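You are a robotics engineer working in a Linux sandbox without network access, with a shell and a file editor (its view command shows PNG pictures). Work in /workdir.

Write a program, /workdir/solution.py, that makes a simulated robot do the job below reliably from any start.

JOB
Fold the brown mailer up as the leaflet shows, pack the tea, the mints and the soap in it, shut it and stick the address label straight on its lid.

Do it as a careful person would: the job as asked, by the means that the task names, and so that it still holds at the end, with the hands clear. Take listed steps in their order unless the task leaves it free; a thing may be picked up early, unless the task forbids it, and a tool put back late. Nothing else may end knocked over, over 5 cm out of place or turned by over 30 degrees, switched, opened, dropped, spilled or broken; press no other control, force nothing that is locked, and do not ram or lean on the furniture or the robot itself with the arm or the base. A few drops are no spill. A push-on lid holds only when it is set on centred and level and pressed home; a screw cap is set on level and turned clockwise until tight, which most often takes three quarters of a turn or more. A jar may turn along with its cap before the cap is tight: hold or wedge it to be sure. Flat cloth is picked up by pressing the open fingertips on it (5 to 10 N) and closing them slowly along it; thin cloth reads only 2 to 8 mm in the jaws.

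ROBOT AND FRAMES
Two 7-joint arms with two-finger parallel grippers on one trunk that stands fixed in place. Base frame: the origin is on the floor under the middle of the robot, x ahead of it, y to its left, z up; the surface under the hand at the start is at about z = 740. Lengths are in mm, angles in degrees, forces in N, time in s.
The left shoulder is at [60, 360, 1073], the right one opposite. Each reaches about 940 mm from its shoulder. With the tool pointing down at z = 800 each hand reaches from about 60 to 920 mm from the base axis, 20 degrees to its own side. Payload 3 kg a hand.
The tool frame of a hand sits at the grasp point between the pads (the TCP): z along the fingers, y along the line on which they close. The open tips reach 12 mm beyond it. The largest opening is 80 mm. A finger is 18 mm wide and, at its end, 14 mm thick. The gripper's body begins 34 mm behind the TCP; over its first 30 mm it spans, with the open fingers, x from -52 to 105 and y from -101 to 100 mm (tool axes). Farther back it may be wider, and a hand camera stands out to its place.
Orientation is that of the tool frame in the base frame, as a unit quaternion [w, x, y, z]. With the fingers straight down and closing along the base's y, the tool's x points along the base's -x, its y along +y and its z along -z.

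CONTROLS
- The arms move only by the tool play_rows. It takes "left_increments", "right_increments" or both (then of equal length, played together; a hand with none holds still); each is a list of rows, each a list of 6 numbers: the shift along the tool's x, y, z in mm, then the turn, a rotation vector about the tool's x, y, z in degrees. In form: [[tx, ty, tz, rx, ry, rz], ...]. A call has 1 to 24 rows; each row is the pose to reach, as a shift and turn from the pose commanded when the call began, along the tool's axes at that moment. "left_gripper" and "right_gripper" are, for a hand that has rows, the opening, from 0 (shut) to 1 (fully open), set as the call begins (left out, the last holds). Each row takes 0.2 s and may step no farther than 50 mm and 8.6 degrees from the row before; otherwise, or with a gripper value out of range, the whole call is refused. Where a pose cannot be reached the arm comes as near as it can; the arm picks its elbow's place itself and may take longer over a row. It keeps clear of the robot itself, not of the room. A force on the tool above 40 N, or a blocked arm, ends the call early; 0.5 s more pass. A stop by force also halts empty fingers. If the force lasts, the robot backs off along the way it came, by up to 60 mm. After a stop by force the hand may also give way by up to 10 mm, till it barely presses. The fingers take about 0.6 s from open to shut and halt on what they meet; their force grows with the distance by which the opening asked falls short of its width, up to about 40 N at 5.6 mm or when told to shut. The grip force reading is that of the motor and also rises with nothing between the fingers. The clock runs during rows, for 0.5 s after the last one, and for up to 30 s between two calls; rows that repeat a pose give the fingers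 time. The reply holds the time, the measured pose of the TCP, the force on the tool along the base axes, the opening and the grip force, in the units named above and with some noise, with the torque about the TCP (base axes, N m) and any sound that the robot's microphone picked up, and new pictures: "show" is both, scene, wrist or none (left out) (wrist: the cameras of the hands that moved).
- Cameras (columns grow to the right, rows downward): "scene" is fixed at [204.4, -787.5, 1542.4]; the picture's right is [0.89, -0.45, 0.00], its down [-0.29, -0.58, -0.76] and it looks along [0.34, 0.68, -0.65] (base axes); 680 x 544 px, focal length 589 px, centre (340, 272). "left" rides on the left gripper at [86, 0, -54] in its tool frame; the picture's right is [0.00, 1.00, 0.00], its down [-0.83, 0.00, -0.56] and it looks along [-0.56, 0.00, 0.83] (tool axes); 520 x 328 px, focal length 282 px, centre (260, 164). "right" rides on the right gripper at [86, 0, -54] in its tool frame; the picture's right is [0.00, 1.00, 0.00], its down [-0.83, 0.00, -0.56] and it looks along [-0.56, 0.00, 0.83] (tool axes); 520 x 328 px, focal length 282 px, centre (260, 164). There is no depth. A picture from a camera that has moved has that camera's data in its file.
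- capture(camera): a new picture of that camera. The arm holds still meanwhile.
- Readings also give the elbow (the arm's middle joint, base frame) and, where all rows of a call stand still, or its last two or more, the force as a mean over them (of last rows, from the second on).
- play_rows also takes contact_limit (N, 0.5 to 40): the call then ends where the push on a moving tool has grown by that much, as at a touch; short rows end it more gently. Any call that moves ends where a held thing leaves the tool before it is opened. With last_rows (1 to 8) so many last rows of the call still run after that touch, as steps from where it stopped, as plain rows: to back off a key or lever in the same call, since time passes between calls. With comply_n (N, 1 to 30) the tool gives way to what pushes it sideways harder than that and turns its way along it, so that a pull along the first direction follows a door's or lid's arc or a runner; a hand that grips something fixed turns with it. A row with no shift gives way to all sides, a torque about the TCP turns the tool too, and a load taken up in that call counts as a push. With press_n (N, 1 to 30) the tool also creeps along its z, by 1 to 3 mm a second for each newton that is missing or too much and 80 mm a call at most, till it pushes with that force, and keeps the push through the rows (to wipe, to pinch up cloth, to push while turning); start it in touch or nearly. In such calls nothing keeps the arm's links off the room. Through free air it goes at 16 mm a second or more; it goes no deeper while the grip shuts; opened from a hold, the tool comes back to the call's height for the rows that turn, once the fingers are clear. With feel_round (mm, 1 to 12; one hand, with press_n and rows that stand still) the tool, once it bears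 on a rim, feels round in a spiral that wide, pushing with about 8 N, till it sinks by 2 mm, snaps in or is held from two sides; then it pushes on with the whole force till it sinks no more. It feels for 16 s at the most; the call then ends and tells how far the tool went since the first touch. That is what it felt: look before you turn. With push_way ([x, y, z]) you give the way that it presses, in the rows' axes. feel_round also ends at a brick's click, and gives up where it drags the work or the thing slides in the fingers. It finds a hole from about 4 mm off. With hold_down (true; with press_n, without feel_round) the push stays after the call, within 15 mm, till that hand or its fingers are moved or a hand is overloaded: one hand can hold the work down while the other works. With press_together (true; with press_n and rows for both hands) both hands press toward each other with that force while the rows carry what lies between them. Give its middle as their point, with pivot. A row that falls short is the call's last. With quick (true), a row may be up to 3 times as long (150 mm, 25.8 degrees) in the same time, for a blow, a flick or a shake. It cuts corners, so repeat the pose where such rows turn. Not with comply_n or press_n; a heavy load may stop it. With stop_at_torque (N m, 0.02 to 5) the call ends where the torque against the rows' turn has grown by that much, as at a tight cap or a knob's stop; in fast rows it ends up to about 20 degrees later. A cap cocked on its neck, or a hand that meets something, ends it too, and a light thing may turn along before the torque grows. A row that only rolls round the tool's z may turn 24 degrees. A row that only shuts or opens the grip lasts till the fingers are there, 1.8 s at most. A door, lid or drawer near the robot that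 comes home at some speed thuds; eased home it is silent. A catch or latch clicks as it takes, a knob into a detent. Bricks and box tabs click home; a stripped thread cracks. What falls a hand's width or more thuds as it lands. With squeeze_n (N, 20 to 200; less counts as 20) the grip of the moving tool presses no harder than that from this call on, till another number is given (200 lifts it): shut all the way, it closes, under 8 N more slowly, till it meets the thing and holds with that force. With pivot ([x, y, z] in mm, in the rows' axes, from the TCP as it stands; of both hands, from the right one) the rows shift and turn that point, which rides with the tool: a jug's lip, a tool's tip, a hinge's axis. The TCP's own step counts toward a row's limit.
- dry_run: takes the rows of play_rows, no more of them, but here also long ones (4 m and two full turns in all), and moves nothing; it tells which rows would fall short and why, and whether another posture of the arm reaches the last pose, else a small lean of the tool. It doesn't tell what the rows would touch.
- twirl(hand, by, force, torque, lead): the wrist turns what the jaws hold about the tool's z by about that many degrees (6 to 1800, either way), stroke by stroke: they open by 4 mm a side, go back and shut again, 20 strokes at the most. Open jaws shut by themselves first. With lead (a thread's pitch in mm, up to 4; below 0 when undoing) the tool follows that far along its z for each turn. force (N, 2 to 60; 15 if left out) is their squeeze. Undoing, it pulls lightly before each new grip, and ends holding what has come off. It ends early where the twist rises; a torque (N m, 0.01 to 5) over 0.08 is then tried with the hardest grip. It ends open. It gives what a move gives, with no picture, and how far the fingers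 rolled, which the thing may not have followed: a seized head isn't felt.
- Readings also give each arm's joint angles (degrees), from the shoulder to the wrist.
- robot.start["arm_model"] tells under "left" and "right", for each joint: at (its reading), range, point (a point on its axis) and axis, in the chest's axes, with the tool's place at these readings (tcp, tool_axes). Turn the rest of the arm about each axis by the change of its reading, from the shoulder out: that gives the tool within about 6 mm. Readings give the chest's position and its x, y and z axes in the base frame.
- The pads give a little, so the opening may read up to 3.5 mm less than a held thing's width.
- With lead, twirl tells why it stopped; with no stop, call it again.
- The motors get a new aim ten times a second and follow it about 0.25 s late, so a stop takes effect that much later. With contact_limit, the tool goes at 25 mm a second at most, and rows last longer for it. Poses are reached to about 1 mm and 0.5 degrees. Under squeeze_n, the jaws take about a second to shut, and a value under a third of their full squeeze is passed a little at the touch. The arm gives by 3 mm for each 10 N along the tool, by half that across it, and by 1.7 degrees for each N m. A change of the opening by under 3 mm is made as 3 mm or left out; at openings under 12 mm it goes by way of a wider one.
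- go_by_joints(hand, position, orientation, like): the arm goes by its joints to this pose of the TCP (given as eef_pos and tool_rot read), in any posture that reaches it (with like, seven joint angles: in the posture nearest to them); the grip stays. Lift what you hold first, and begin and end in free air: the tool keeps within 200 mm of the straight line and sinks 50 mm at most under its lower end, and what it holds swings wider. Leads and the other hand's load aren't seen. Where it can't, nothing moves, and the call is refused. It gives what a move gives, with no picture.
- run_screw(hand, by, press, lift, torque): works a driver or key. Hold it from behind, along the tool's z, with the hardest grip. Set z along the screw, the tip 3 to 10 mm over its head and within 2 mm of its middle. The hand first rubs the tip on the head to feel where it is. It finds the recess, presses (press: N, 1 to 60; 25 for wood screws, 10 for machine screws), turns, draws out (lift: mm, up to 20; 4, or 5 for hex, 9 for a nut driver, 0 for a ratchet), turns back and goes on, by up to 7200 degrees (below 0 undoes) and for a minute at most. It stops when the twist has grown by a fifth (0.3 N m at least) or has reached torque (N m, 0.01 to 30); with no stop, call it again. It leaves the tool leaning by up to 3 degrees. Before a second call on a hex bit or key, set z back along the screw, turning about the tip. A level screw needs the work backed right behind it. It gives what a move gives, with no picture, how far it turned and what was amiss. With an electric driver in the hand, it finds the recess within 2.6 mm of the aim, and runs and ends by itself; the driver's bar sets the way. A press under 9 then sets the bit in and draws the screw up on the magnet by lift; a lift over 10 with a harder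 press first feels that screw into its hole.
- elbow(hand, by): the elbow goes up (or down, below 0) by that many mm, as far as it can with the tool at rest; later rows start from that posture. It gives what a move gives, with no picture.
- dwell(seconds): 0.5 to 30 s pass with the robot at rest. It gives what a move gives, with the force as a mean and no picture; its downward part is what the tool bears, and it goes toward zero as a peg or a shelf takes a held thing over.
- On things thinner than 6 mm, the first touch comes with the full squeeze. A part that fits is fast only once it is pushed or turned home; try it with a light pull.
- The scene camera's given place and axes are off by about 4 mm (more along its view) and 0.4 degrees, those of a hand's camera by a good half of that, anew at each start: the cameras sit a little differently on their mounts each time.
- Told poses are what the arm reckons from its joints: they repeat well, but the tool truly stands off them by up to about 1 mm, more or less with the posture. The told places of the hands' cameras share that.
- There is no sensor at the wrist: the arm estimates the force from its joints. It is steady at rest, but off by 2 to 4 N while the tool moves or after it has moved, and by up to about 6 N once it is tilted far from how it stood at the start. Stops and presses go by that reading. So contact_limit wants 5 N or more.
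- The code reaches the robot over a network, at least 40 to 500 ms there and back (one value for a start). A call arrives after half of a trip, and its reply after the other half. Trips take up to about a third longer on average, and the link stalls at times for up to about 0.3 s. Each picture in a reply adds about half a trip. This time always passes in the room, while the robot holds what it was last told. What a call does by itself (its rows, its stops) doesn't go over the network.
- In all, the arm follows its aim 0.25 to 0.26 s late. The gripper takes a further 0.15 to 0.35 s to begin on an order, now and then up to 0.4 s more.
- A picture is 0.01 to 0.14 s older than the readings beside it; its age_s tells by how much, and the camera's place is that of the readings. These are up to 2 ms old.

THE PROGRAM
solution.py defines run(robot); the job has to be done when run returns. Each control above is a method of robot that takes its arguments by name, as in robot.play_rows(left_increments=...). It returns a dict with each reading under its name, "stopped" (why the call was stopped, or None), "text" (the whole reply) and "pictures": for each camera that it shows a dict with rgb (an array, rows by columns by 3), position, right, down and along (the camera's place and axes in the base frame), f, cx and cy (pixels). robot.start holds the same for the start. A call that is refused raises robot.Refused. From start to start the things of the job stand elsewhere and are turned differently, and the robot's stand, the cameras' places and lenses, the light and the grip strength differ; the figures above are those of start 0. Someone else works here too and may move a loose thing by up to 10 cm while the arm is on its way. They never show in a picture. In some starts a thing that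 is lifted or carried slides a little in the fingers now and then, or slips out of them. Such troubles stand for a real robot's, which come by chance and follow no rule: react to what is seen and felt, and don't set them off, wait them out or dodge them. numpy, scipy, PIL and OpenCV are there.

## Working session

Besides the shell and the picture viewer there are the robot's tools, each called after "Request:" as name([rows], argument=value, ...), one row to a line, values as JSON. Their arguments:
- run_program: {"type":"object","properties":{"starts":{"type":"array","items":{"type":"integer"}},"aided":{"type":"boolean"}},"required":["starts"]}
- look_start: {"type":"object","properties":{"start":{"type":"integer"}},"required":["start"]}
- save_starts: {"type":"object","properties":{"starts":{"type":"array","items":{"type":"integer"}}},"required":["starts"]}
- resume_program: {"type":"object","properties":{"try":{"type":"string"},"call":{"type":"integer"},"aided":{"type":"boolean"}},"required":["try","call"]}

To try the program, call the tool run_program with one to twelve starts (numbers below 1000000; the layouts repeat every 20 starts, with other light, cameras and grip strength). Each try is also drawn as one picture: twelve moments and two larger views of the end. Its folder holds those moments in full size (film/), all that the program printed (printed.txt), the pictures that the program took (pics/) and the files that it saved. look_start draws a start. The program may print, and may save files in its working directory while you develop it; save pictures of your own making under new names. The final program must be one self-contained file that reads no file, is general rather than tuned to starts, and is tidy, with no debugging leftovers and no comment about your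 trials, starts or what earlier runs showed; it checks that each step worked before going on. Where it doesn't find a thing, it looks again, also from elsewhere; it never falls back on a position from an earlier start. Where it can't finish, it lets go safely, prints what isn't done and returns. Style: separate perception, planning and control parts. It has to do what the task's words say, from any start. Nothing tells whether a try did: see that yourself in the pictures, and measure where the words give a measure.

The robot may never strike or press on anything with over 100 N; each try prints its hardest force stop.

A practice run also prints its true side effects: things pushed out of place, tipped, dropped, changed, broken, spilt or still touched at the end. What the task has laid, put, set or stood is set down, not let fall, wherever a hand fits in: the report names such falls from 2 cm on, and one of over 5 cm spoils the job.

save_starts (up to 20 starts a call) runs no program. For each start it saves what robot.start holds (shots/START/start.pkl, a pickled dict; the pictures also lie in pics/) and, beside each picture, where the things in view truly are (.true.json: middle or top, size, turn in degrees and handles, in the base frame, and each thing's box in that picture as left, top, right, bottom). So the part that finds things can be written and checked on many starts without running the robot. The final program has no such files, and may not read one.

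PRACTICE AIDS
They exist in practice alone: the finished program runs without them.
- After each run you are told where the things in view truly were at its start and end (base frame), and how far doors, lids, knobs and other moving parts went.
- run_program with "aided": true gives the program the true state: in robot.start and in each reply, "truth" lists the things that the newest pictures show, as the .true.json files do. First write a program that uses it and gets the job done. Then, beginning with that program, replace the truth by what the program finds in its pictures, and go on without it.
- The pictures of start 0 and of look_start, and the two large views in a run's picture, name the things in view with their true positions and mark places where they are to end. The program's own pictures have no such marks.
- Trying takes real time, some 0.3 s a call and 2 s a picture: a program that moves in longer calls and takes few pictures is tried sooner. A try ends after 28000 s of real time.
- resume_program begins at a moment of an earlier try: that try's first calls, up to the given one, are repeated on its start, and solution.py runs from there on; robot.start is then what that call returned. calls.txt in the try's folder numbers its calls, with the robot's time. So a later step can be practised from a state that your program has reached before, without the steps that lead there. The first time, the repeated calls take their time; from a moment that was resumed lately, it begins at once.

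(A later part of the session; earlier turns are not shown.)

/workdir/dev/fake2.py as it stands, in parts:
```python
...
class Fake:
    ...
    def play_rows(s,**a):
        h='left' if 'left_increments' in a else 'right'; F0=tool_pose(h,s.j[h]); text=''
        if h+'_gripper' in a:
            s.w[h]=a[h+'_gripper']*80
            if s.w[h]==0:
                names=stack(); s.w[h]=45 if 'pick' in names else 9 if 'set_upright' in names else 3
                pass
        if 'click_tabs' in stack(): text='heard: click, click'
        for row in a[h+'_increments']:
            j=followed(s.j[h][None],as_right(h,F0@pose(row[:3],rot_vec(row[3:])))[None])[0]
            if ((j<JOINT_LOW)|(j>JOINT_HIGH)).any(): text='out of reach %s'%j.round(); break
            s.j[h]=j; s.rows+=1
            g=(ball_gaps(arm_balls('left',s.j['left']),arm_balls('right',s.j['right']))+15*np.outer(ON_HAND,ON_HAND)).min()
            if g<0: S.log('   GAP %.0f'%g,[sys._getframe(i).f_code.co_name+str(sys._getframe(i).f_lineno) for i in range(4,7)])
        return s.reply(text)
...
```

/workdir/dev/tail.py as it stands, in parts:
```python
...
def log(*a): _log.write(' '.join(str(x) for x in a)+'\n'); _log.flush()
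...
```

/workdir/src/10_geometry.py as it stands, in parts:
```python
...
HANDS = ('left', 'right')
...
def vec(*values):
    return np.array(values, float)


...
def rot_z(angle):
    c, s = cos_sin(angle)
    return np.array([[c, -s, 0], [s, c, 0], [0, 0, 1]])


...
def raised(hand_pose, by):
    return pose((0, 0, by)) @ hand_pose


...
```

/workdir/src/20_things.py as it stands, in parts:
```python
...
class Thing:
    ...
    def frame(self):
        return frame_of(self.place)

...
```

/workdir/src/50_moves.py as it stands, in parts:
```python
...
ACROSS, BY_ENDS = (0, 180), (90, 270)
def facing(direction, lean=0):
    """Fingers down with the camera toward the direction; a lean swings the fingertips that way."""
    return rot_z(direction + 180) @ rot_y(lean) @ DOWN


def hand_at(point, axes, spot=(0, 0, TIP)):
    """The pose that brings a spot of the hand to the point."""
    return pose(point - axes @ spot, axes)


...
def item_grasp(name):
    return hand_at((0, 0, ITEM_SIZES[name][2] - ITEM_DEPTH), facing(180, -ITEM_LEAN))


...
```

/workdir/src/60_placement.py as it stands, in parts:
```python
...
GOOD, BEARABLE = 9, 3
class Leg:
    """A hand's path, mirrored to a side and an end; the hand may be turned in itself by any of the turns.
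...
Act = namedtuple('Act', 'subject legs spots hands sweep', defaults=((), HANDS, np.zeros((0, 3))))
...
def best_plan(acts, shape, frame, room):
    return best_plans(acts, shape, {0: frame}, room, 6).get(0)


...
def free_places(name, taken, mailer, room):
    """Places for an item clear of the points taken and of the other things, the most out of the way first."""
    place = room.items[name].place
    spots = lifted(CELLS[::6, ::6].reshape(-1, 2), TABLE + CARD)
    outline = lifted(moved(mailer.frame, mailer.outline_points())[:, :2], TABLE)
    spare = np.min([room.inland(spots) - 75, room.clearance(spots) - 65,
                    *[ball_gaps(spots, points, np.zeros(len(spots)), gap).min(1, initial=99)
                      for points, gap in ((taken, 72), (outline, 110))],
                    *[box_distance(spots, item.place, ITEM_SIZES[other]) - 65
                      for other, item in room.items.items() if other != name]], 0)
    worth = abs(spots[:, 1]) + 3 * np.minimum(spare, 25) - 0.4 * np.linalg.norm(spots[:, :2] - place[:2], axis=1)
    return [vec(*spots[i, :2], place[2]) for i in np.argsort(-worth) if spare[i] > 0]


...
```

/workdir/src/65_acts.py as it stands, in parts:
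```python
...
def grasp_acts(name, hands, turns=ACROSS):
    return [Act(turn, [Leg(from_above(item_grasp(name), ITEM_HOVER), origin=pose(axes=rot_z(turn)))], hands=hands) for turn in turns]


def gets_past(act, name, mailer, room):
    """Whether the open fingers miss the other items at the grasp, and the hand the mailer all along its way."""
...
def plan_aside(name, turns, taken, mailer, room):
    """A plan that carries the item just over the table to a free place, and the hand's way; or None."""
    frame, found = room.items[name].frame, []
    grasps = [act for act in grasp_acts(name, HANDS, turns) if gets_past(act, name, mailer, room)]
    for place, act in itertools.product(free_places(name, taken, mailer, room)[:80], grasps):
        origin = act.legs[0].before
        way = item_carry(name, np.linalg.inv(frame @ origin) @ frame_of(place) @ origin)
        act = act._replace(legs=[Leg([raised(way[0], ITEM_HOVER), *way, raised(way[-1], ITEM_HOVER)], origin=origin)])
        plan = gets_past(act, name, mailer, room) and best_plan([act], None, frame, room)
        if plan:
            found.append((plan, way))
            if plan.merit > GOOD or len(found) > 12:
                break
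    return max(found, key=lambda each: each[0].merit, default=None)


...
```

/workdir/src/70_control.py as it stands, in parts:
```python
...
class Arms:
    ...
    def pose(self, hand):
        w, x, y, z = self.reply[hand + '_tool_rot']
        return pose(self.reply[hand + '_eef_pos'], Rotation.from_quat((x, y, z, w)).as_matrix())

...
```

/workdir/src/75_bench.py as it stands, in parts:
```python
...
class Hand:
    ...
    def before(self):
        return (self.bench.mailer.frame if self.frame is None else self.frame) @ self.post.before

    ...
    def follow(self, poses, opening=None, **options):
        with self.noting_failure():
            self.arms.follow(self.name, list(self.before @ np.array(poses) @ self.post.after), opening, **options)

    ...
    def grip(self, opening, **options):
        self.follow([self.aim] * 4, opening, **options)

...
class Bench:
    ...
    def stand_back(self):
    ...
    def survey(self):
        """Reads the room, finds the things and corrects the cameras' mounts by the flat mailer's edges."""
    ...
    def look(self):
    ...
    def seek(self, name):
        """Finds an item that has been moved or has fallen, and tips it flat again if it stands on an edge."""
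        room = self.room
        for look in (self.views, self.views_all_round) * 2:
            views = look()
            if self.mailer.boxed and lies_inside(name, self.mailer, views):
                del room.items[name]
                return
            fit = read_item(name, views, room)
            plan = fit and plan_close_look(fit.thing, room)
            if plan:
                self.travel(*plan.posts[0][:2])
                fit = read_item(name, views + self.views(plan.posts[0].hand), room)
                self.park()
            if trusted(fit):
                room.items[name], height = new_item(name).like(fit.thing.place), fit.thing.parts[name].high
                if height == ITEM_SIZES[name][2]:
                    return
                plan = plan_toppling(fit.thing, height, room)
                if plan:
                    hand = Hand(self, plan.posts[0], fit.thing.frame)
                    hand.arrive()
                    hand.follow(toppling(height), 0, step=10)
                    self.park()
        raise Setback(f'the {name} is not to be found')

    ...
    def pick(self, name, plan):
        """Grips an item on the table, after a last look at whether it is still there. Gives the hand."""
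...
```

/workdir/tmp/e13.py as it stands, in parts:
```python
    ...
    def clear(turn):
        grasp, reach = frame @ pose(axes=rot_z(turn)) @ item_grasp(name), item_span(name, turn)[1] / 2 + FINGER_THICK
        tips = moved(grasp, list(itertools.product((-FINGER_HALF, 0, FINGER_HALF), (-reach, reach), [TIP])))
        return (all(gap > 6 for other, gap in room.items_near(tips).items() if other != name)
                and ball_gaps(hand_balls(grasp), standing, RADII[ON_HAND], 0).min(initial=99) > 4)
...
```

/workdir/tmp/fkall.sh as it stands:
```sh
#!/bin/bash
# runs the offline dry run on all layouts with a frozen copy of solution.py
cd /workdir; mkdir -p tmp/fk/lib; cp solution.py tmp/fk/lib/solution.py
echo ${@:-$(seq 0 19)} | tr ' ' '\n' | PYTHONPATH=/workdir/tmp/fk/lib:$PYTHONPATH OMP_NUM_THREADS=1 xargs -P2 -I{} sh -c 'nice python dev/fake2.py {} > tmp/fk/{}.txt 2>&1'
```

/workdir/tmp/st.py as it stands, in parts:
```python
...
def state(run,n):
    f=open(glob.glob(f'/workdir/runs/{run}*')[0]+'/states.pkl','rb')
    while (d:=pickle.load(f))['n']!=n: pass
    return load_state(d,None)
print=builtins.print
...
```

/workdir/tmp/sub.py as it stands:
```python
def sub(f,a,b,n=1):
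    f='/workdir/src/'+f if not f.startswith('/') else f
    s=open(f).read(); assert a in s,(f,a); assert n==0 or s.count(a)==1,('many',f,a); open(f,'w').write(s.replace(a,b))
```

```bash
cd /workdir; cat tmp/fk/2.txt | grep -v refound | cut -c1-140 | head -24; cat > tmp/t1.py <<'E'
from st import *
b=state('077_start42',215); b=state('077_start42',160); R=b.room
print({k:v.place for k,v in R.items.items()}, b.mailer.place)
for turns in (ACROSS,BY_ENDS):
    for a in grasp_acts('soap',HANDS,turns):
        p=best_plan([a],None,R.items['soap'].frame,R)
        print(a.subject,gets_past(a,'soap',b.mailer,R),p and (p.merit,p.posts[0].hand,p.posts[0].joints))
    f=plan_aside('soap',turns,np.zeros((0,3)),b.mailer,R); print(f and (f[0].merit,f[0].posts[0].joints,(R.items['soap'].frame@f[0].posts[0].before@f[1][-1])[:3,3]))
E
cd tmp; python t1.py
```

```text
== fold_ear #0 t=0 real=0
  plan ('ear', -1, -1) rl [358. -54. -98.] merit 11
== fold_ear #23 t=0 real=1
  slide #23 right merit 19 [358. -54. -98.] -> [420. -20. -30.]
  plan ('ear', 1, -1) lr [420. -20. -30.] merit 25
== fold_ear #56 t=0 real=9
  plan ('ear', 1, 1) rl [420. -20. -30.] merit 16
== fold_ear #78 t=0 real=9
  plan ('ear', -1, 1) rl [420. -20. -30.] merit 14
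== raise_walls #104 t=0 real=9
  picked #110 tea left [476. 350. 134.] None None 45
  picked #122 mints left [364. 424. -14.] None None 45
PRINT raise the walls: the soap is not in the jaws
PRINT Traceback (most recent call last):
  File "/workdir/tmp/fk/lib/solution.py", line 2250, in do_job
    step(bench)
    ~~~~^^^^^^^
  File "/workdir/tmp/fk/lib/solution.py", line 2335, in g
    x=f(*a,**k)
  File "/workdir/tmp/fk/lib/solution.py", line 1963, in raise_walls
    side, holder, swinger, roofer, worker = bench.prepare(
                                            ~~~~~~~~~~~~~^
        (swing_acts(mailer), C_SHAPE), *[(side_acts(mailer, side), C_SHAPE) for side in SIDES],
        ^^^^^^^^^^^^^^^^^^^^^^^^^^^^^^^^^^^^^^^^^^^^^^^^^^^^^^^^^^^^^^^^^^^^^^^^^^^^^^^^^^^^^^^
{'tea': array([475.7, 350.5, 133.9]), 'mints': array([362.7, 423.8, 167. ]), 'soap': array([319.5, 244.7,  67.8])} [ 440.9   -1.1 -150.4]
0 True (np.float64(24.76930815784234), 'right', array([ 42.1,  32.4,  24.9, 112. , -25.7,  28.2,  16. ]))
180 True (np.float64(24.7252049448689), 'right', array([  46. ,   43. ,   26.2,   88.1,  -19.3,   65.8, -170. ]))
(np.float64(3.061380644664739), array([-28.9, -53.7,  84.1, 170.6,  65. ,  48.2,  58. ]), array([329. , 537.7, 759.9]))
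90 True (np.float64(24.76005062233362), 'right', array([ 51. ,  34.6,  14.8, 101.6,   5.1,  45.7, -98. ]))
270 True (np.float64(8.973697170396964), 'right', array([ 63.5,  33.7,   6.4, 101.4, -21.4,  47.3, 106. ]))
(np.float64(9.192677794755587), array([ -90.8,   43.7,  101.2,  164.2,  -54.1,   57.6, -140. ]), array([482.3, 599. , 759.9]))
```

```bash
cd /workdir/tmp; python - <<'E'
from sub import sub
f='../src/60_placement.py'
sub(f,"    return [vec(*spots[i, :2], place[2]) for i in np.argsort(-worth) if spare[i] > 0]","    return [vec(*spots[i, :2], place[2] + turn) for i in np.argsort(-worth) if spare[i] > 0 for turn in (0, 60, -60)]")
f='../src/65_acts.py'
sub(f,"mailer, room)[:80], grasps)","mailer, room)[:200], grasps)")
sub(f,"if plan.merit > GOOD or len(found) > 12:","if plan.merit > GOOD:")
E
cd ..; sed -i "s/s.w\[h\]=45 if 'pick' in names/s.w[h]=sys._getframe(names.index('pick')-1).f_locals['width'] if 'pick' in names/" dev/fake2.py; ./dv; cd tmp; time python t1.py | tail -4; cd ..; tmp/fkall.sh 2 12; grep -h "PRINT\|GAP\|END\|Error\|picked" tmp/fk/{2,12}.txt | cut -c1-100
```

```text
(np.float64(3.061380644664739), array([-28.9, -53.7,  84.1, 170.6,  65. ,  48.2,  58. ]), array([329. , 537.7, 759.9]))
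90 True (np.float64(24.76005062233362), 'right', array([ 51. ,  34.6,  14.8, 101.6,   5.1,  45.7, -98. ]))
270 True (np.float64(8.973697170396964), 'right', array([ 63.5,  33.7,   6.4, 101.4, -21.4,  47.3, 106. ]))
(np.float64(9.192677794755587), array([ -90.8,   43.7,  101.2,  164.2,  -54.1,   57.6, -140. ]), array([482.3, 599. , 759.9]))
  picked #110 tea left [476. 350. 134.] None None 46
  picked #122 mints left [364. 424. -14.] None None 42
  picked #134 soap left [ 320.  245. -113.] None None 70
  picked #317 tea left [480. 600. 134.] None None 46
  picked #336 mints left [330. 600. -14.] None None 42
  picked #355 soap left [ 630.  600. -113.] None None 48
END #442 t=0 real=86
  picked #5 mints left [387. 187. 115.] None None 42
  picked #39 tea left [580. 210. -77.] None None 46
  picked #134 soap left [434. 363.  31.] None None 48
  picked #325 tea left [570. 600. -77.] None None 46
  picked #342 mints left [390. 600. 115.] None None 42
  picked #359 soap left [690. 600.  31.] None None 48
END #449 t=0 real=61
real	0m13.326s
user	0m13.651s
sys	0m0.068s
```

```bash
cd /workdir; cat > tmp/x1.py <<'E'
def experiment(bench):
    bench.survey(); room=bench.room
    for name,turns,lean,h in (('tea',BY_ENDS,70,62),('soap',ACROSS,72,62),('mints',BY_ENDS,70,62),('soap',BY_ENDS,70,62),('mints',ACROSS,60,200),('tea',ACROSS,70,150),('soap',ACROSS,50,250)):
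        try:
            g=item_grasp(name); drop=hand_at((0,0,h),facing(180,lean))
            way=[raised(g,110),g,raised(g,110),raised(drop,40),drop,raised(drop,100)]
            plan=best_plan([Act(t,[Leg(way,origin=pose(axes=rot_z(t)))]) for t in turns],None,room.items[name].frame,room)
            if not plan: log('X no plan',name); continue
            hand=bench.pick(name,plan); hand.follow(way[2:5],carrying=True); hand.grip(80,squeeze_n=200); hand.follow(way[5:]); bench.load=None
            log('X dropped',name,*[bench.arms.robot.T[name].get(k) for k in('centre','yaw','tilt')])
            bench.look()
            log('X now',room.items[name].place,*[bench.arms.robot.T[name].get(k) for k in('centre','yaw','tilt')])
        except Setback as e:
            log('X',e); bench.stand_back(); bench.astray.clear()
E
./dv x=tmp/x1.py
```

```text
(no output)
```

Request:
run_program(starts=[49,52], aided=true)

```text
start 49: the program ran to its end; ended at 512 s after 244 calls; force stops 0; side effects: wo mints was dropped, not set down; wo soap was dropped, not set down; wo tea was dropped, not set down; tea was let fall 13 cm into its place; soap was let fall 24 cm into its place; picture: runs/081_start49/film.png
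truly, at the start (base frame, mm): brown mailer middle [424.0, -83.0, 741.0], turned -100.0 degrees; tea middle [649.0, 225.0, 750.0], turned 138.0 degrees; brown mailer inside top [428.0, -83.0, 743.0], turned -100.0 degrees; mints middle [349.0, 288.0, 749.0], turned -126.0 degrees; soap middle [568.0, 356.0, 750.0], turned -34.0 degrees; address label middle [539.0, -387.0, 815.0], turned -125.0 degrees; brown mailer back wall middle [517.0, -99.0, 741.0], turned to -0.0 degrees (shut 90.0, open 0.0); brown mailer right back ear middle [493.0, -224.0, 741.0], turned to 0.0 degrees (shut 90.0, open 0.0); brown mailer lid middle [607.0, -115.0, 741.0], turned to -0.0 degrees (shut 90.0, open 0.0); brown mailer right outer wall middle [400.0, -217.0, 741.0], turned to 0.0 degrees (shut 90.0, open 0.0); brown mailer right lid wing middle [588.0, -230.0, 741.0], turned to 0.0 degrees (shut 90.0, open 0.0); brown mailer right wall top middle [394.0, -252.0, 741.0], turned to 0.0 degrees (shut 90.0, open 0.0); brown mailer left back ear middle [537.0, 27.0, 741.0], turned to 0.0 degrees (shut 90.0, open 0.0); brown mailer right inner wall middle [388.0, -287.0, 741.0], turned to 0.0 degrees (shut 90.0, open 0.0); brown mailer front wall middle [331.0, -67.0, 741.0], turned to 0.0 degrees (shut 90.0, open 0.0); brown mailer right front ear middle [310.0, -192.0, 741.0], turned to -0.0 degrees (shut 90.0, open 0.0)
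truly, at the end (base frame, mm): 
truly, parts that move: brown mailer back wall turns from 90 (shut) to 0 (open) degrees: -0 at the start, -0 to -0 on the way, -0 at the end; brown mailer right back ear turns from 90 (shut) to 0 (open) degrees: 0 at the start, 0 to 0 on the way, 0 at the end; brown mailer lid turns from 90 (shut) to 0 (open) degrees: -0 at the start, -0 to -0 on the way, -0 at the end; brown mailer right outer wall turns from 90 (shut) to 0 (open) degrees: 0 at the start, 0 to 0 on the way, 0 at the end; brown mailer right lid wing turns from 90 (shut) to 0 (open) degrees: 0 at the start, 0 to 0 on the way, 0 at the end; brown mailer right wall top turns from 90 (shut) to 0 (open) degrees: 0 at the start, 0 to 0 on the way, 0 at the end; brown mailer left back ear turns from 90 (shut) to 0 (open) degrees: 0 at the start, 0 to 0 on the way, 0 at the end; brown mailer right inner wall turns from 90 (shut) to 0 (open) degrees: 0 at the start, 0 to 0 on the way, 0 at the end

start 52: the program ran to its end; ended at 455 s after 208 calls; force stops 0; side effects: wo mints was dropped, not set down; wo soap was dropped, not set down; wo tea was dropped, not set down; tea was let fall 14 cm into its place; mints was let fall 19 cm into its place; soap was let fall 23 cm into its place; picture: runs/081_start52/film.png
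truly, at the start (base frame, mm): brown mailer middle [325.0, -59.0, 741.0], turned -81.0 degrees; tea middle [580.0, 210.0, 750.0], turned -77.0 degrees; brown mailer inside top [329.0, -58.0, 743.0], turned -81.0 degrees; mints middle [387.0, 187.0, 749.0], turned 115.0 degrees; soap middle [434.0, 363.0, 750.0], turned 31.0 degrees; address label middle [503.0, -346.0, 815.0], turned -124.0 degrees; label feeder middle [536.0, -369.0, 777.0], turned -124.0 degrees; brown mailer right lid wing middle [528.0, -145.0, 741.0], turned to 0.0 degrees (shut 90.0, open 0.0); brown mailer right back ear middle [436.0, -171.0, 741.0], turned to 0.0 degrees (shut 90.0, open 0.0); brown mailer left lid wing middle [492.0, 84.0, 741.0], turned to 0.0 degrees (shut 90.0, open 0.0); brown mailer tuck flap middle [597.0, -17.0, 741.0], turned to -0.0 degrees (shut 90.0, open 0.0); brown mailer lid middle [509.0, -31.0, 741.0], turned to -0.0 degrees (shut 90.0, open 0.0); brown mailer left back ear middle [397.0, 81.0, 741.0], turned to 0.0 degrees (shut 90.0, open 0.0); brown mailer right inner wall middle [356.0, -264.0, 741.0], turned to 0.0 degrees (shut 90.0, open 0.0); brown mailer right wall top middle [351.0, -229.0, 741.0], turned to 0.0 degrees (shut 90.0, open 0.0); brown mailer right outer wall middle [346.0, -193.0, 741.0], turned to 0.0 degrees (shut 90.0, open 0.0)
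truly, at the end (base frame, mm): brown mailer middle [325.0, -59.0, 742.0], turned -81.0 degrees; tea middle [557.0, 150.0, 750.0], turned 106.0 degrees; brown mailer inside top [329.0, -58.0, 743.0], turned -81.0 degrees; mints middle [429.0, 181.0, 749.0], turned 55.0 degrees; soap middle [392.0, 277.0, 750.0], turned 33.0 degrees; address label middle [503.0, -346.0, 815.0], turned -124.0 degrees; label feeder middle [536.0, -369.0, 777.0], turned -124.0 degrees; brown mailer right inner wall middle [356.0, -263.0, 742.0], turned to -0.0 degrees (shut 90.0, open 0.0); brown mailer right wall top middle [351.0, -228.0, 742.0], turned to -0.0 degrees (shut 90.0, open 0.0); brown mailer right back ear middle [436.0, -171.0, 742.0], turned to 0.0 degrees (shut 90.0, open 0.0)
truly, parts that move: brown mailer right lid wing turns from 90 (shut) to 0 (open) degrees: 0 at the start, 0 to 0 on the way, 0 at the end; brown mailer right back ear turns from 90 (shut) to 0 (open) degrees: 0 at the start, 0 to 0 on the way, 0 at the end; brown mailer left lid wing turns from 90 (shut) to 0 (open) degrees: 0 at the start, 0 to 0 on the way, 0 at the end; brown mailer tuck flap turns from 90 (shut) to 0 (open) degrees: -0 at the start, -0 to -0 on the way, -0 at the end; brown mailer lid turns from 90 (shut) to 0 (open) degrees: -0 at the start, -0 to -0 on the way, 0 at the end; brown mailer left back ear turns from 90 (shut) to 0 (open) degrees: 0 at the start, 0 to 0 on the way, 0 at the end; brown mailer right inner wall turns from 90 (shut) to 0 (open) degrees: 0 at the start, 0 to 0 on the way, -0 at the end; brown mailer right wall top turns from 90 (shut) to 0 (open) degrees: 0 at the start, 0 to 0 on the way, -0 at the end
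```

```bash
cd /workdir; for r in runs/081*; do grep "^X\|Error\|read_item\|limit" $r/log.txt | sed 's/np.float64//g; s/array//' | cut -c1-150; done
```

```text
X dropped tea [675.0, 254.0, 750.0] 139.0 180
   read_item #39 tea 2 (([674.1, 256. , 139. ]), 21, (1.0), (1.0)) [675.0, 254.0, 750.0] 139.0 180
   read_item #41 tea 3 (([673.9, 256.3, -41.3]), 21, (1.0), (0.8)) [675.0, 254.0, 750.0] 139.0 180
X now [673.9 256.3 -41.3] [675.0, 254.0, 750.0] 139.0 180
X dropped soap [574.0, 354.0, 775.0] 147.0 90
   read_item #58 soap 2 (([ 572.7,  354.6, -122.8]), 70, (0.98), (1.3)) [574.0, 354.0, 775.0] 147.0 90
   read_item #60 soap 3 (([ 572.5,  354.1, -123.3]), 70, (0.99), (1.0)) [574.0, 354.0, 775.0] 147.0 90
   read_item #86 soap 10 (([532.7, 380.9, -32.7]), 21, (0.93), (0.6)) [533.0, 380.0, 750.0] -33.0 0
   read_item #90 soap 11 (([533. , 380.8, -32.6]), 21, (0.95), (0.5)) [533.0, 380.0, 750.0] -33.0 0
X now [533.  380.8 -32.6] [533.0, 380.0, 750.0] -33.0 0
X dropped mints [350.0, 285.0, 803.0] -126.0 82
   read_item #108 mints 2 (([382.3, 253.7,  38.4]), 18, (0.89), (1.2)) [350.0, 285.0, 803.0] -126.0 82
   read_item #111 mints 3 (([382.1, 253.7,  38.9]), 18, (0.91), (0.9)) [350.0, 285.0, 803.0] -126.0 82
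X now [382.1 253.7  38.9] [350.0, 285.0, 803.0] -126.0 82
X dropped soap [533.0, 380.0, 750.0] -33.0 0
   read_item #129 soap 2 (([549.9, 411.6, -27.8]), 21, (0.74), (1.2)) [533.0, 380.0, 750.0] -33.0 0
   read_item #133 soap 3 (([552.1, 410.3, -28.9]), 21, (0.76), (0.8)) [533.0, 380.0, 750.0] -33.0 0
X now [552.1 410.3 -28.9] [533.0, 380.0, 750.0] -33.0 0
X dropped mints [350.0, 285.0, 803.0] -126.0 82
   read_item #151 mints 2 (([ 467. ,  348. , -121.6]), 42, (0.54), (2.0)) [350.0, 285.0, 803.0] -126.0 82
   read_item #154 mints 3 (([ 467.7,  347.7, -124. ]), 42, (0.55), (1.6)) [350.0, 285.0, 803.0] -126.0 82
   read_item #179 mints 10 (([ 468. ,  354.5, -114.1]), 42, (0.4), (1.6)) [350.0, 285.0, 803.0] -126.0 82
   read_item #182 mints 11 (([463.9, 343.4,  56.2]), 62, (0.79), (0.8)) [350.0, 285.0, 803.0] -126.0 82
   read_item #193 mints 2 (([494.2, 324.8, -33.5]), 18, (0.94), (1.1)) [350.0, 285.0, 803.0] -126.0 82
   read_item #196 mints 3 (([494.9, 324.3, 146.6]), 18, (0.93), (0.8)) [350.0, 285.0, 803.0] -126.0 82
X now [494.9 324.3 146.6] [350.0, 285.0, 803.0] -126.0 82
X dropped tea [675.0, 254.0, 750.0] 139.0 180
   read_item #214 tea 2 (([634.4, 292.4, -44.8]), 21, (0.94), (1.3)) [675.0, 254.0, 750.0] 139.0 180
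   read_item #218 tea 3 (([636.8, 291.3, 137.1]), 21, (0.91), (0.8)) [675.0, 254.0, 750.0] 139.0 180
X now [636.8 291.3 137.1] [675.0, 254.0, 750.0] 139.0 180
X dropped soap [553.0, 411.0, 989.0] -29.0 118
   read_item #237 soap 2 (([508.9, 433.7, -30.7]), 21, (0.85), (1.1)) [553.0, 411.0, 989.0] -29.0 118
   read_item #240 soap 3 (([509. , 433.5, 149.2]), 21, (0.92), (0.8)) [553.0, 411.0, 989.0] -29.0 118
X now [509.  433.5 149.2] [553.0, 411.0, 989.0] -29.0 118
X dropped tea [542.0, 202.0, 750.0] -77.0 180
   read_item #40 tea 2 (([541.9, 201.8, -75.9]), 21, (0.92), (1.1)) [542.0, 202.0, 750.0] -77.0 180
   read_item #43 tea 3 (([542.4, 201.7, -75.8]), 21, (0.97), (0.8)) [542.0, 202.0, 750.0] -77.0 180
X now [542.4 201.7 -75.8] [542.0, 202.0, 750.0] -77.0 180
X dropped soap [439.0, 367.0, 775.0] -148.0 90
   read_item #61 soap 2 (([439.8, 366.9, -58.3]), 70, (0.98), (1.2)) [439.0, 367.0, 775.0] -148.0 90
   read_item #64 soap 3 (([439.7, 367.6, -59.1]), 70, (0.93), (1.1)) [439.0, 370.0, 775.0] 25.0 90
   read_item #95 soap 10 (([413.1, 335.3,  36.5]), 21, (0.98), (0.5)) [413.0, 335.0, 750.0] 36.0 0
   read_item #98 soap 11 (([413.1, 335.3,  36.5]), 21, (0.98), (0.5)) [413.0, 335.0, 750.0] 36.0 0
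X now [413.1 335.3  36.5] [413.0, 335.0, 750.0] 36.0 0
X dropped mints [353.0, 170.0, 751.0] 113.0 175
   read_item #115 mints 2 (([354.8, 169.6, -64.2]), 18, (0.83), (1.5)) [353.0, 170.0, 751.0] 113.0 175
   read_item #118 mints 3 (([354.2, 170.3, -66.2]), 18, (0.92), (0.9)) [353.0, 170.0, 751.0] 113.0 175
X now [354.2 170.3 -66.2] [353.0, 170.0, 751.0] 113.0 175
X dropped soap [434.0, 304.0, 750.0] 32.0 180
   read_item #137 soap 2 (([434.6, 304.2,  32.5]), 21, (0.97), (1.0)) [434.0, 304.0, 750.0] 32.0 180
   read_item #141 soap 3 (([434.6, 304.4,  32.7]), 21, (0.97), (0.8)) [434.0, 304.0, 750.0] 32.0 180
X now [434.6 304.4  32.7] [434.0, 304.0, 750.0] 32.0 180
X dropped mints [429.0, 181.0, 749.0] 55.0 0
   read_item #158 mints 2 (([ 429.4,  181.8, -125.5]), 18, (0.94), (1.4)) [429.0, 181.0, 749.0] 55.0 0
   read_item #161 mints 3 (([ 428.8,  181.3, -125.3]), 18, (0.93), (1.0)) [429.0, 181.0, 749.0] 55.0 0
X now [ 428.8  181.3 -125.3] [429.0, 181.0, 749.0] 55.0 0
X dropped tea [557.0, 150.0, 750.0] 106.0 0
   read_item #178 tea 2 (([557.9, 150.4, -72.6]), 21, (0.98), (1.1)) [557.0, 150.0, 750.0] 106.0 0
   read_item #182 tea 3 (([557.9, 149.4, -73.2]), 21, (0.95), (0.8)) [557.0, 150.0, 750.0] 106.0 0
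X now [557.9 149.4 -73.2] [557.0, 150.0, 750.0] 106.0 0
X dropped soap [392.0, 277.0, 750.0] 33.0 180
   read_item #201 soap 2 (([392.4, 276.8,  32.5]), 21, (0.97), (1.1)) [392.0, 277.0, 750.0] 33.0 180
   read_item #204 soap 3 (([392.7, 276.6,  32.2]), 21, (0.98), (0.7)) [392.0, 277.0, 750.0] 33.0 180
X now [392.7 276.6  32.2] [392.0, 277.0, 750.0] 33.0 180
```

```bash
cd /workdir; sed -i 's/for look in (self.views, self.views_all_round) \* 2:/for look in (self.views, self.views_all_round) * 3:/' src/75_bench.py; ./dv
```

```text
(no output)
```

Request:
run_program(starts=[42,43,45,47,48,51,53,55,56,57,58,60], aided=true)

```text
start 42: the program ran to its end; ended at 1217 s after 577 calls; force stops 1, the hardest at 40 N; side effects: none; picture: runs/082_start42/film.png
truly, at the start (base frame, mm): brown mailer middle [358.0, -54.0, 741.0], turned -98.0 degrees; tea middle [476.0, 350.0, 750.0], turned 134.0 degrees; brown mailer inside top [362.0, -54.0, 743.0], turned -98.0 degrees; mints middle [364.0, 424.0, 749.0], turned -14.0 degrees; soap middle [320.0, 245.0, 750.0], turned -113.0 degrees; address label middle [428.0, -394.0, 815.0], turned -99.0 degrees; brown mailer lid middle [543.0, -79.0, 741.0], turned to -0.0 degrees (shut 90.0, open 0.0); brown mailer tuck flap middle [631.0, -91.0, 741.0], turned to -0.0 degrees (shut 90.0, open 0.0); brown mailer back wall middle [451.0, -67.0, 741.0], turned to -0.0 degrees (shut 90.0, open 0.0); brown mailer right lid wing middle [528.0, -194.0, 741.0], turned to 0.0 degrees (shut 90.0, open 0.0); brown mailer left lid wing middle [559.0, 36.0, 741.0], turned to 0.0 degrees (shut 90.0, open 0.0); brown mailer right back ear middle [432.0, -193.0, 741.0], turned to 0.0 degrees (shut 90.0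, open 0.0); leaflet middle [787.0, -12.0, 873.0], turned -89.0 degrees; brown mailer left back ear middle [467.0, 60.0, 741.0], turned to 0.0 degrees (shut 90.0, open 0.0); brown mailer left inner wall middle [386.0, 151.0, 741.0], turned to 0.0 degrees (shut 90.0, open 0.0); brown mailer left wall top middle [382.0, 117.0, 741.0], turned to 0.0 degrees (shut 90.0, open 0.0)
truly, at the end (base frame, mm): brown mailer middle [422.0, 142.0, 803.0], turned -74.0 degrees; tea middle [480.0, 599.0, 750.0], turned 134.0 degrees; brown mailer inside top [424.0, 142.0, 799.0], turned -74.0 degrees; mints middle [333.0, 601.0, 749.0], turned -14.0 degrees; soap middle [632.0, 597.0, 750.0], turned -114.0 degrees; address label middle [428.0, -394.0, 815.0], turned -99.0 degrees; brown mailer left wall top middle [458.0, 256.0, 803.0], turned to 92.8 degrees (shut 90.0, open 0.0); label feeder middle [468.0, -401.0, 777.0], turned -99.0 degrees; brown mailer front wall middle [454.0, 150.0, 864.0], turned to 91.1 degrees (shut 90.0, open 0.0); brown mailer left outer wall middle [426.0, 250.0, 803.0], turned to 89.6 degrees (shut 90.0, open 0.0); brown mailer left lid wing middle [512.0, 287.0, 742.0], turned to 0.2 degrees (shut 90.0, open 0.0); brown mailer lid middle [543.0, 175.0, 742.0], turned to 0.1 degrees (shut 90.0, open 0.0)
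truly, parts that move: brown mailer lid turns from 90 (shut) to 0 (open) degrees: -0 at the start, -0 to 0.5 on the way, 0.1 at the end; brown mailer tuck flap turns from 90 (shut) to 0 (open) degrees: -0 at the start, -0 to -0 on the way, -0 at the end; brown mailer back wall turns from 90 (shut) to 0 (open) degrees: -0 at the start, -0.1 to 90.2 on the way, 90.1 at the end; brown mailer right lid wing turns from 90 (shut) to 0 (open) degrees: 0 at the start, 0 to 0.2 on the way, 0.2 at the end; brown mailer left lid wing turns from 90 (shut) to 0 (open) degrees: 0 at the start, 0 to 0.2 on the way, 0.2 at the end; brown mailer right back ear turns from 90 (shut) to 0 (open) degrees: 0 at the start, 0 to 168.1 on the way, 89.6 at the end; brown mailer left back ear turns from 90 (shut) to 0 (open) degrees: 0 at the start, 0 to 166.9 on the way, 89.6 at the end; brown mailer left inner wall turns from 90 (shut) to 0 (open) degrees: 0 at the start, 0 to 105.3 on the way, 86.6 at the end
lock the second side wall: stopped in row 3 (right hand): the force on the tool passed its limit at 40 N (the readings are from after the stop); the commanded pose is now the measured one
not done: lock the second side wall
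not done: fold 2 of the wings
not done: set the box upright
not done: pack the tea, mints, soap
not done: shut the lid
not done: take the label
not done: lay the label on the lid
not done: press the label on

start 43: the program ran to its end; ended at 1020 s after 381 calls; force stops 4, the hardest at 40 N; side effects: none; picture: runs/082_start43/film.png
truly, at the start (base frame, mm): brown mailer middle [328.0, 75.0, 741.0], turned -96.0 degrees; tea middle [454.0, 366.0, 750.0], turned 59.0 degrees; brown mailer inside top [332.0, 74.0, 743.0], turned -96.0 degrees; mints middle [534.0, 253.0, 749.0], turned -172.0 degrees; soap middle [303.0, 391.0, 750.0], turned 126.0 degrees; address label middle [615.0, -275.0, 815.0], turned -91.0 degrees; brown mailer left inner wall middle [351.0, 280.0, 741.0], turned to 0.0 degrees (shut 90.0, open 0.0); brown mailer right back ear middle [406.0, -63.0, 741.0], turned to 0.0 degrees (shut 90.0, open 0.0); brown mailer left wall top middle [347.0, 245.0, 741.0], turned to 0.0 degrees (shut 90.0, open 0.0); brown mailer left back ear middle [435.0, 191.0, 741.0], turned to 0.0 degrees (shut 90.0, open 0.0); brown mailer right lid wing middle [501.0, -62.0, 741.0], turned to 0.0 degrees (shut 90.0, open 0.0); brown mailer right outer wall middle [313.0, -61.0, 741.0], turned to 0.0 degrees (shut 90.0, open 0.0); brown mailer right wall top middle [309.0, -96.0, 741.0], turned to 0.0 degrees (shut 90.0, open 0.0); brown mailer back wall middle [422.0, 64.0, 741.0], turned to -0.0 degrees (shut 90.0, open 0.0); brown mailer right inner wall middle [305.0, -131.0, 741.0], turned to 0.0 degrees (shut 90.0, open 0.0); brown mailer left lid wing middle [527.0, 169.0, 741.0], turned to 0.0 degrees (shut 90.0, open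 0.0)
truly, at the end (base frame, mm): brown mailer middle [439.0, -40.0, 742.0], turned -20.0 degrees; tea middle [443.0, 659.0, 750.0], turned 59.0 degrees; brown mailer inside top [440.0, -37.0, 743.0], turned -20.0 degrees; mints middle [571.0, 633.0, 749.0], turned -178.0 degrees; soap middle [303.0, 391.0, 750.0], turned 126.0 degrees; address label middle [615.0, -275.0, 815.0], turned -91.0 degrees; label feeder middle [655.0, -275.0, 777.0], turned -91.0 degrees; brown mailer right front ear middle [500.0, -162.0, 769.0], turned to 91.4 degrees (shut 90.0, open 0.0); brown mailer tuck flap middle [534.0, 218.0, 742.0], turned to -0.0 degrees (shut 90.0, open 0.0); brown mailer left lid wing middle [394.0, 175.0, 742.0], turned to 0.1 degrees (shut 90.0, open 0.0)
truly, parts that move: brown mailer left inner wall turns from 90 (shut) to 0 (open) degrees: 0 at the start, 0 to 0 on the way, -0 at the end; brown mailer right back ear turns from 90 (shut) to 0 (open) degrees: 0 at the start, 0 to 167.6 on the way, 90.8 at the end; brown mailer left wall top turns from 90 (shut) to 0 (open) degrees: 0 at the start, 0 to 0 on the way, -0 at the end; brown mailer left back ear turns from 90 (shut) to 0 (open) degrees: 0 at the start, 0 to 167.3 on the way, 90.9 at the end; brown mailer right lid wing turns from 90 (shut) to 0 (open) degrees: 0 at the start, 0 to 0.1 on the way, 0.1 at the end; brown mailer right outer wall turns from 90 (shut) to 0 (open) degrees: 0 at the start, 0 to 0 on the way, 0 at the end; brown mailer right wall top turns from 90 (shut) to 0 (open) degrees: 0 at the start, 0 to 0 on the way, 0 at the end; brown mailer back wall turns from 90 (shut) to 0 (open) degrees: -0 at the start, -0 to -0 on the way, -0 at the end
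fold 4 of the ears: stopped in row 11 (left hand): the force on the tool passed its limit at 40 N (the readings are from after the stop); the commanded pose is now the measured one
fold 4 of the ears: stopped in row 20 (left hand): the held thing left the tool; the commanded pose is now the measured one
fold 3 of the ears: stopped in row 3 (right hand): the force on the tool passed its limit at 40 N (the readings are from after the stop); the commanded pose is now the measured one
fold 2 of the ears: stopped in row 4 (right hand): the force on the tool passed its limit at 40 N (the readings are from after the stop); the commanded pose is now the measured one
fold 1 of the ears: stopped in row 11 (right hand): the force on the tool passed its limit at 40 N (the readings are from after the stop); the commanded pose is now the measured one
raise the walls: the soap cannot be moved to a free place
raise the walls: the soap cannot be moved to a free place
raise the walls: the soap cannot be moved to a free place
raise the walls: the soap cannot be moved to a free place
raise the walls: the soap cannot be moved to a free place
not done: raise the walls
not done: lock the second side wall
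not done: fold 2 of the wings
not done: set the box upright
not done: pack the tea, mints, soap
not done: shut the lid
not done: take the label
not done: lay the label on the lid
not done: press the label on

start 45: the program ran to its end; ended at 1341 s after 583 calls; force stops 1, the hardest at 40 N; side effects: none; picture: runs/082_start45/film.png
truly, at the start (base frame, mm): brown mailer middle [470.0, -62.0, 741.0], turned 27.0 degrees; tea middle [479.0, 287.0, 750.0], turned 126.0 degrees; brown mailer inside top [468.0, -58.0, 743.0], turned 27.0 degrees; mints middle [306.0, 231.0, 749.0], turned 35.0 degrees; soap middle [368.0, 364.0, 750.0], turned -58.0 degrees; address label middle [556.0, -341.0, 815.0], turned -93.0 degrees; label feeder middle [596.0, -343.0, 777.0], turned -93.0 degrees; brown mailer front wall middle [513.0, -145.0, 741.0], turned to 0.0 degrees (shut 90.0, open 0.0); brown mailer right front ear middle [626.0, -86.0, 741.0], turned to -0.0 degrees (shut 90.0, open 0.0); brown mailer left front ear middle [399.0, -202.0, 741.0], turned to -0.0 degrees (shut 90.0, open 0.0); brown mailer right lid wing middle [488.0, 158.0, 741.0], turned to 0.0 degrees (shut 90.0, open 0.0); leaflet middle [824.0, -23.0, 873.0], turned -93.0 degrees; brown mailer right outer wall middle [591.0, 0.0, 741.0], turned to 0.0 degrees (shut 90.0, open 0.0); brown mailer right wall top middle [623.0, 17.0, 741.0], turned to 0.0 degrees (shut 90.0, open 0.0); brown mailer right back ear middle [541.0, 79.0, 741.0], turned to 0.0 degrees (shut 90.0, open 0.0); brown mailer left outer wall middle [349.0, -124.0, 741.0], turned to 0.0 degrees (shut 90.0, open 0.0)
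truly, at the end (base frame, mm): address label middle [400.0, 12.0, 806.0], turned 1.0 degrees; label feeder middle [596.0, -343.0, 777.0], turned -93.0 degrees
truly, parts that move: brown mailer front wall turns from 90 (shut) to 0 (open) degrees: 0 at the start, -3.6 to 91.2 on the way, 89.4 at the end; brown mailer right front ear turns from 90 (shut) to 0 (open) degrees: -0 at the start, -0 to 169.2 on the way, 89.6 at the end; brown mailer left front ear turns from 90 (shut) to 0 (open) degrees: -0 at the start, -0 to 167.3 on the way, 89.5 at the end; brown mailer right lid wing turns from 90 (shut) to 0 (open) degrees: 0 at the start, 0 to 166 on the way, 90 at the end; brown mailer right outer wall turns from 90 (shut) to 0 (open) degrees: 0 at the start, 0 to 90.4 on the way, 89.7 at the end; brown mailer right wall top turns from 90 (shut) to 0 (open) degrees: 0 at the start, 0 to 99.1 on the way, 80.5 at the end; brown mailer right back ear turns from 90 (shut) to 0 (open) degrees: 0 at the start, 0 to 168.3 on the way, 89.6 at the end; brown mailer left outer wall turns from 90 (shut) to 0 (open) degrees: 0 at the start, 0 to 90.4 on the way, 89.6 at the end
fold 4 of the ears: stopped in row 3 (right hand): the force on the tool passed its limit at 40 N (the readings are from after the stop); the commanded pose is now the measured one

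start 47: the program ran to its end; ended at 1374 s after 566 calls; force stops 0; side effects: none; picture: runs/082_start47/film.png
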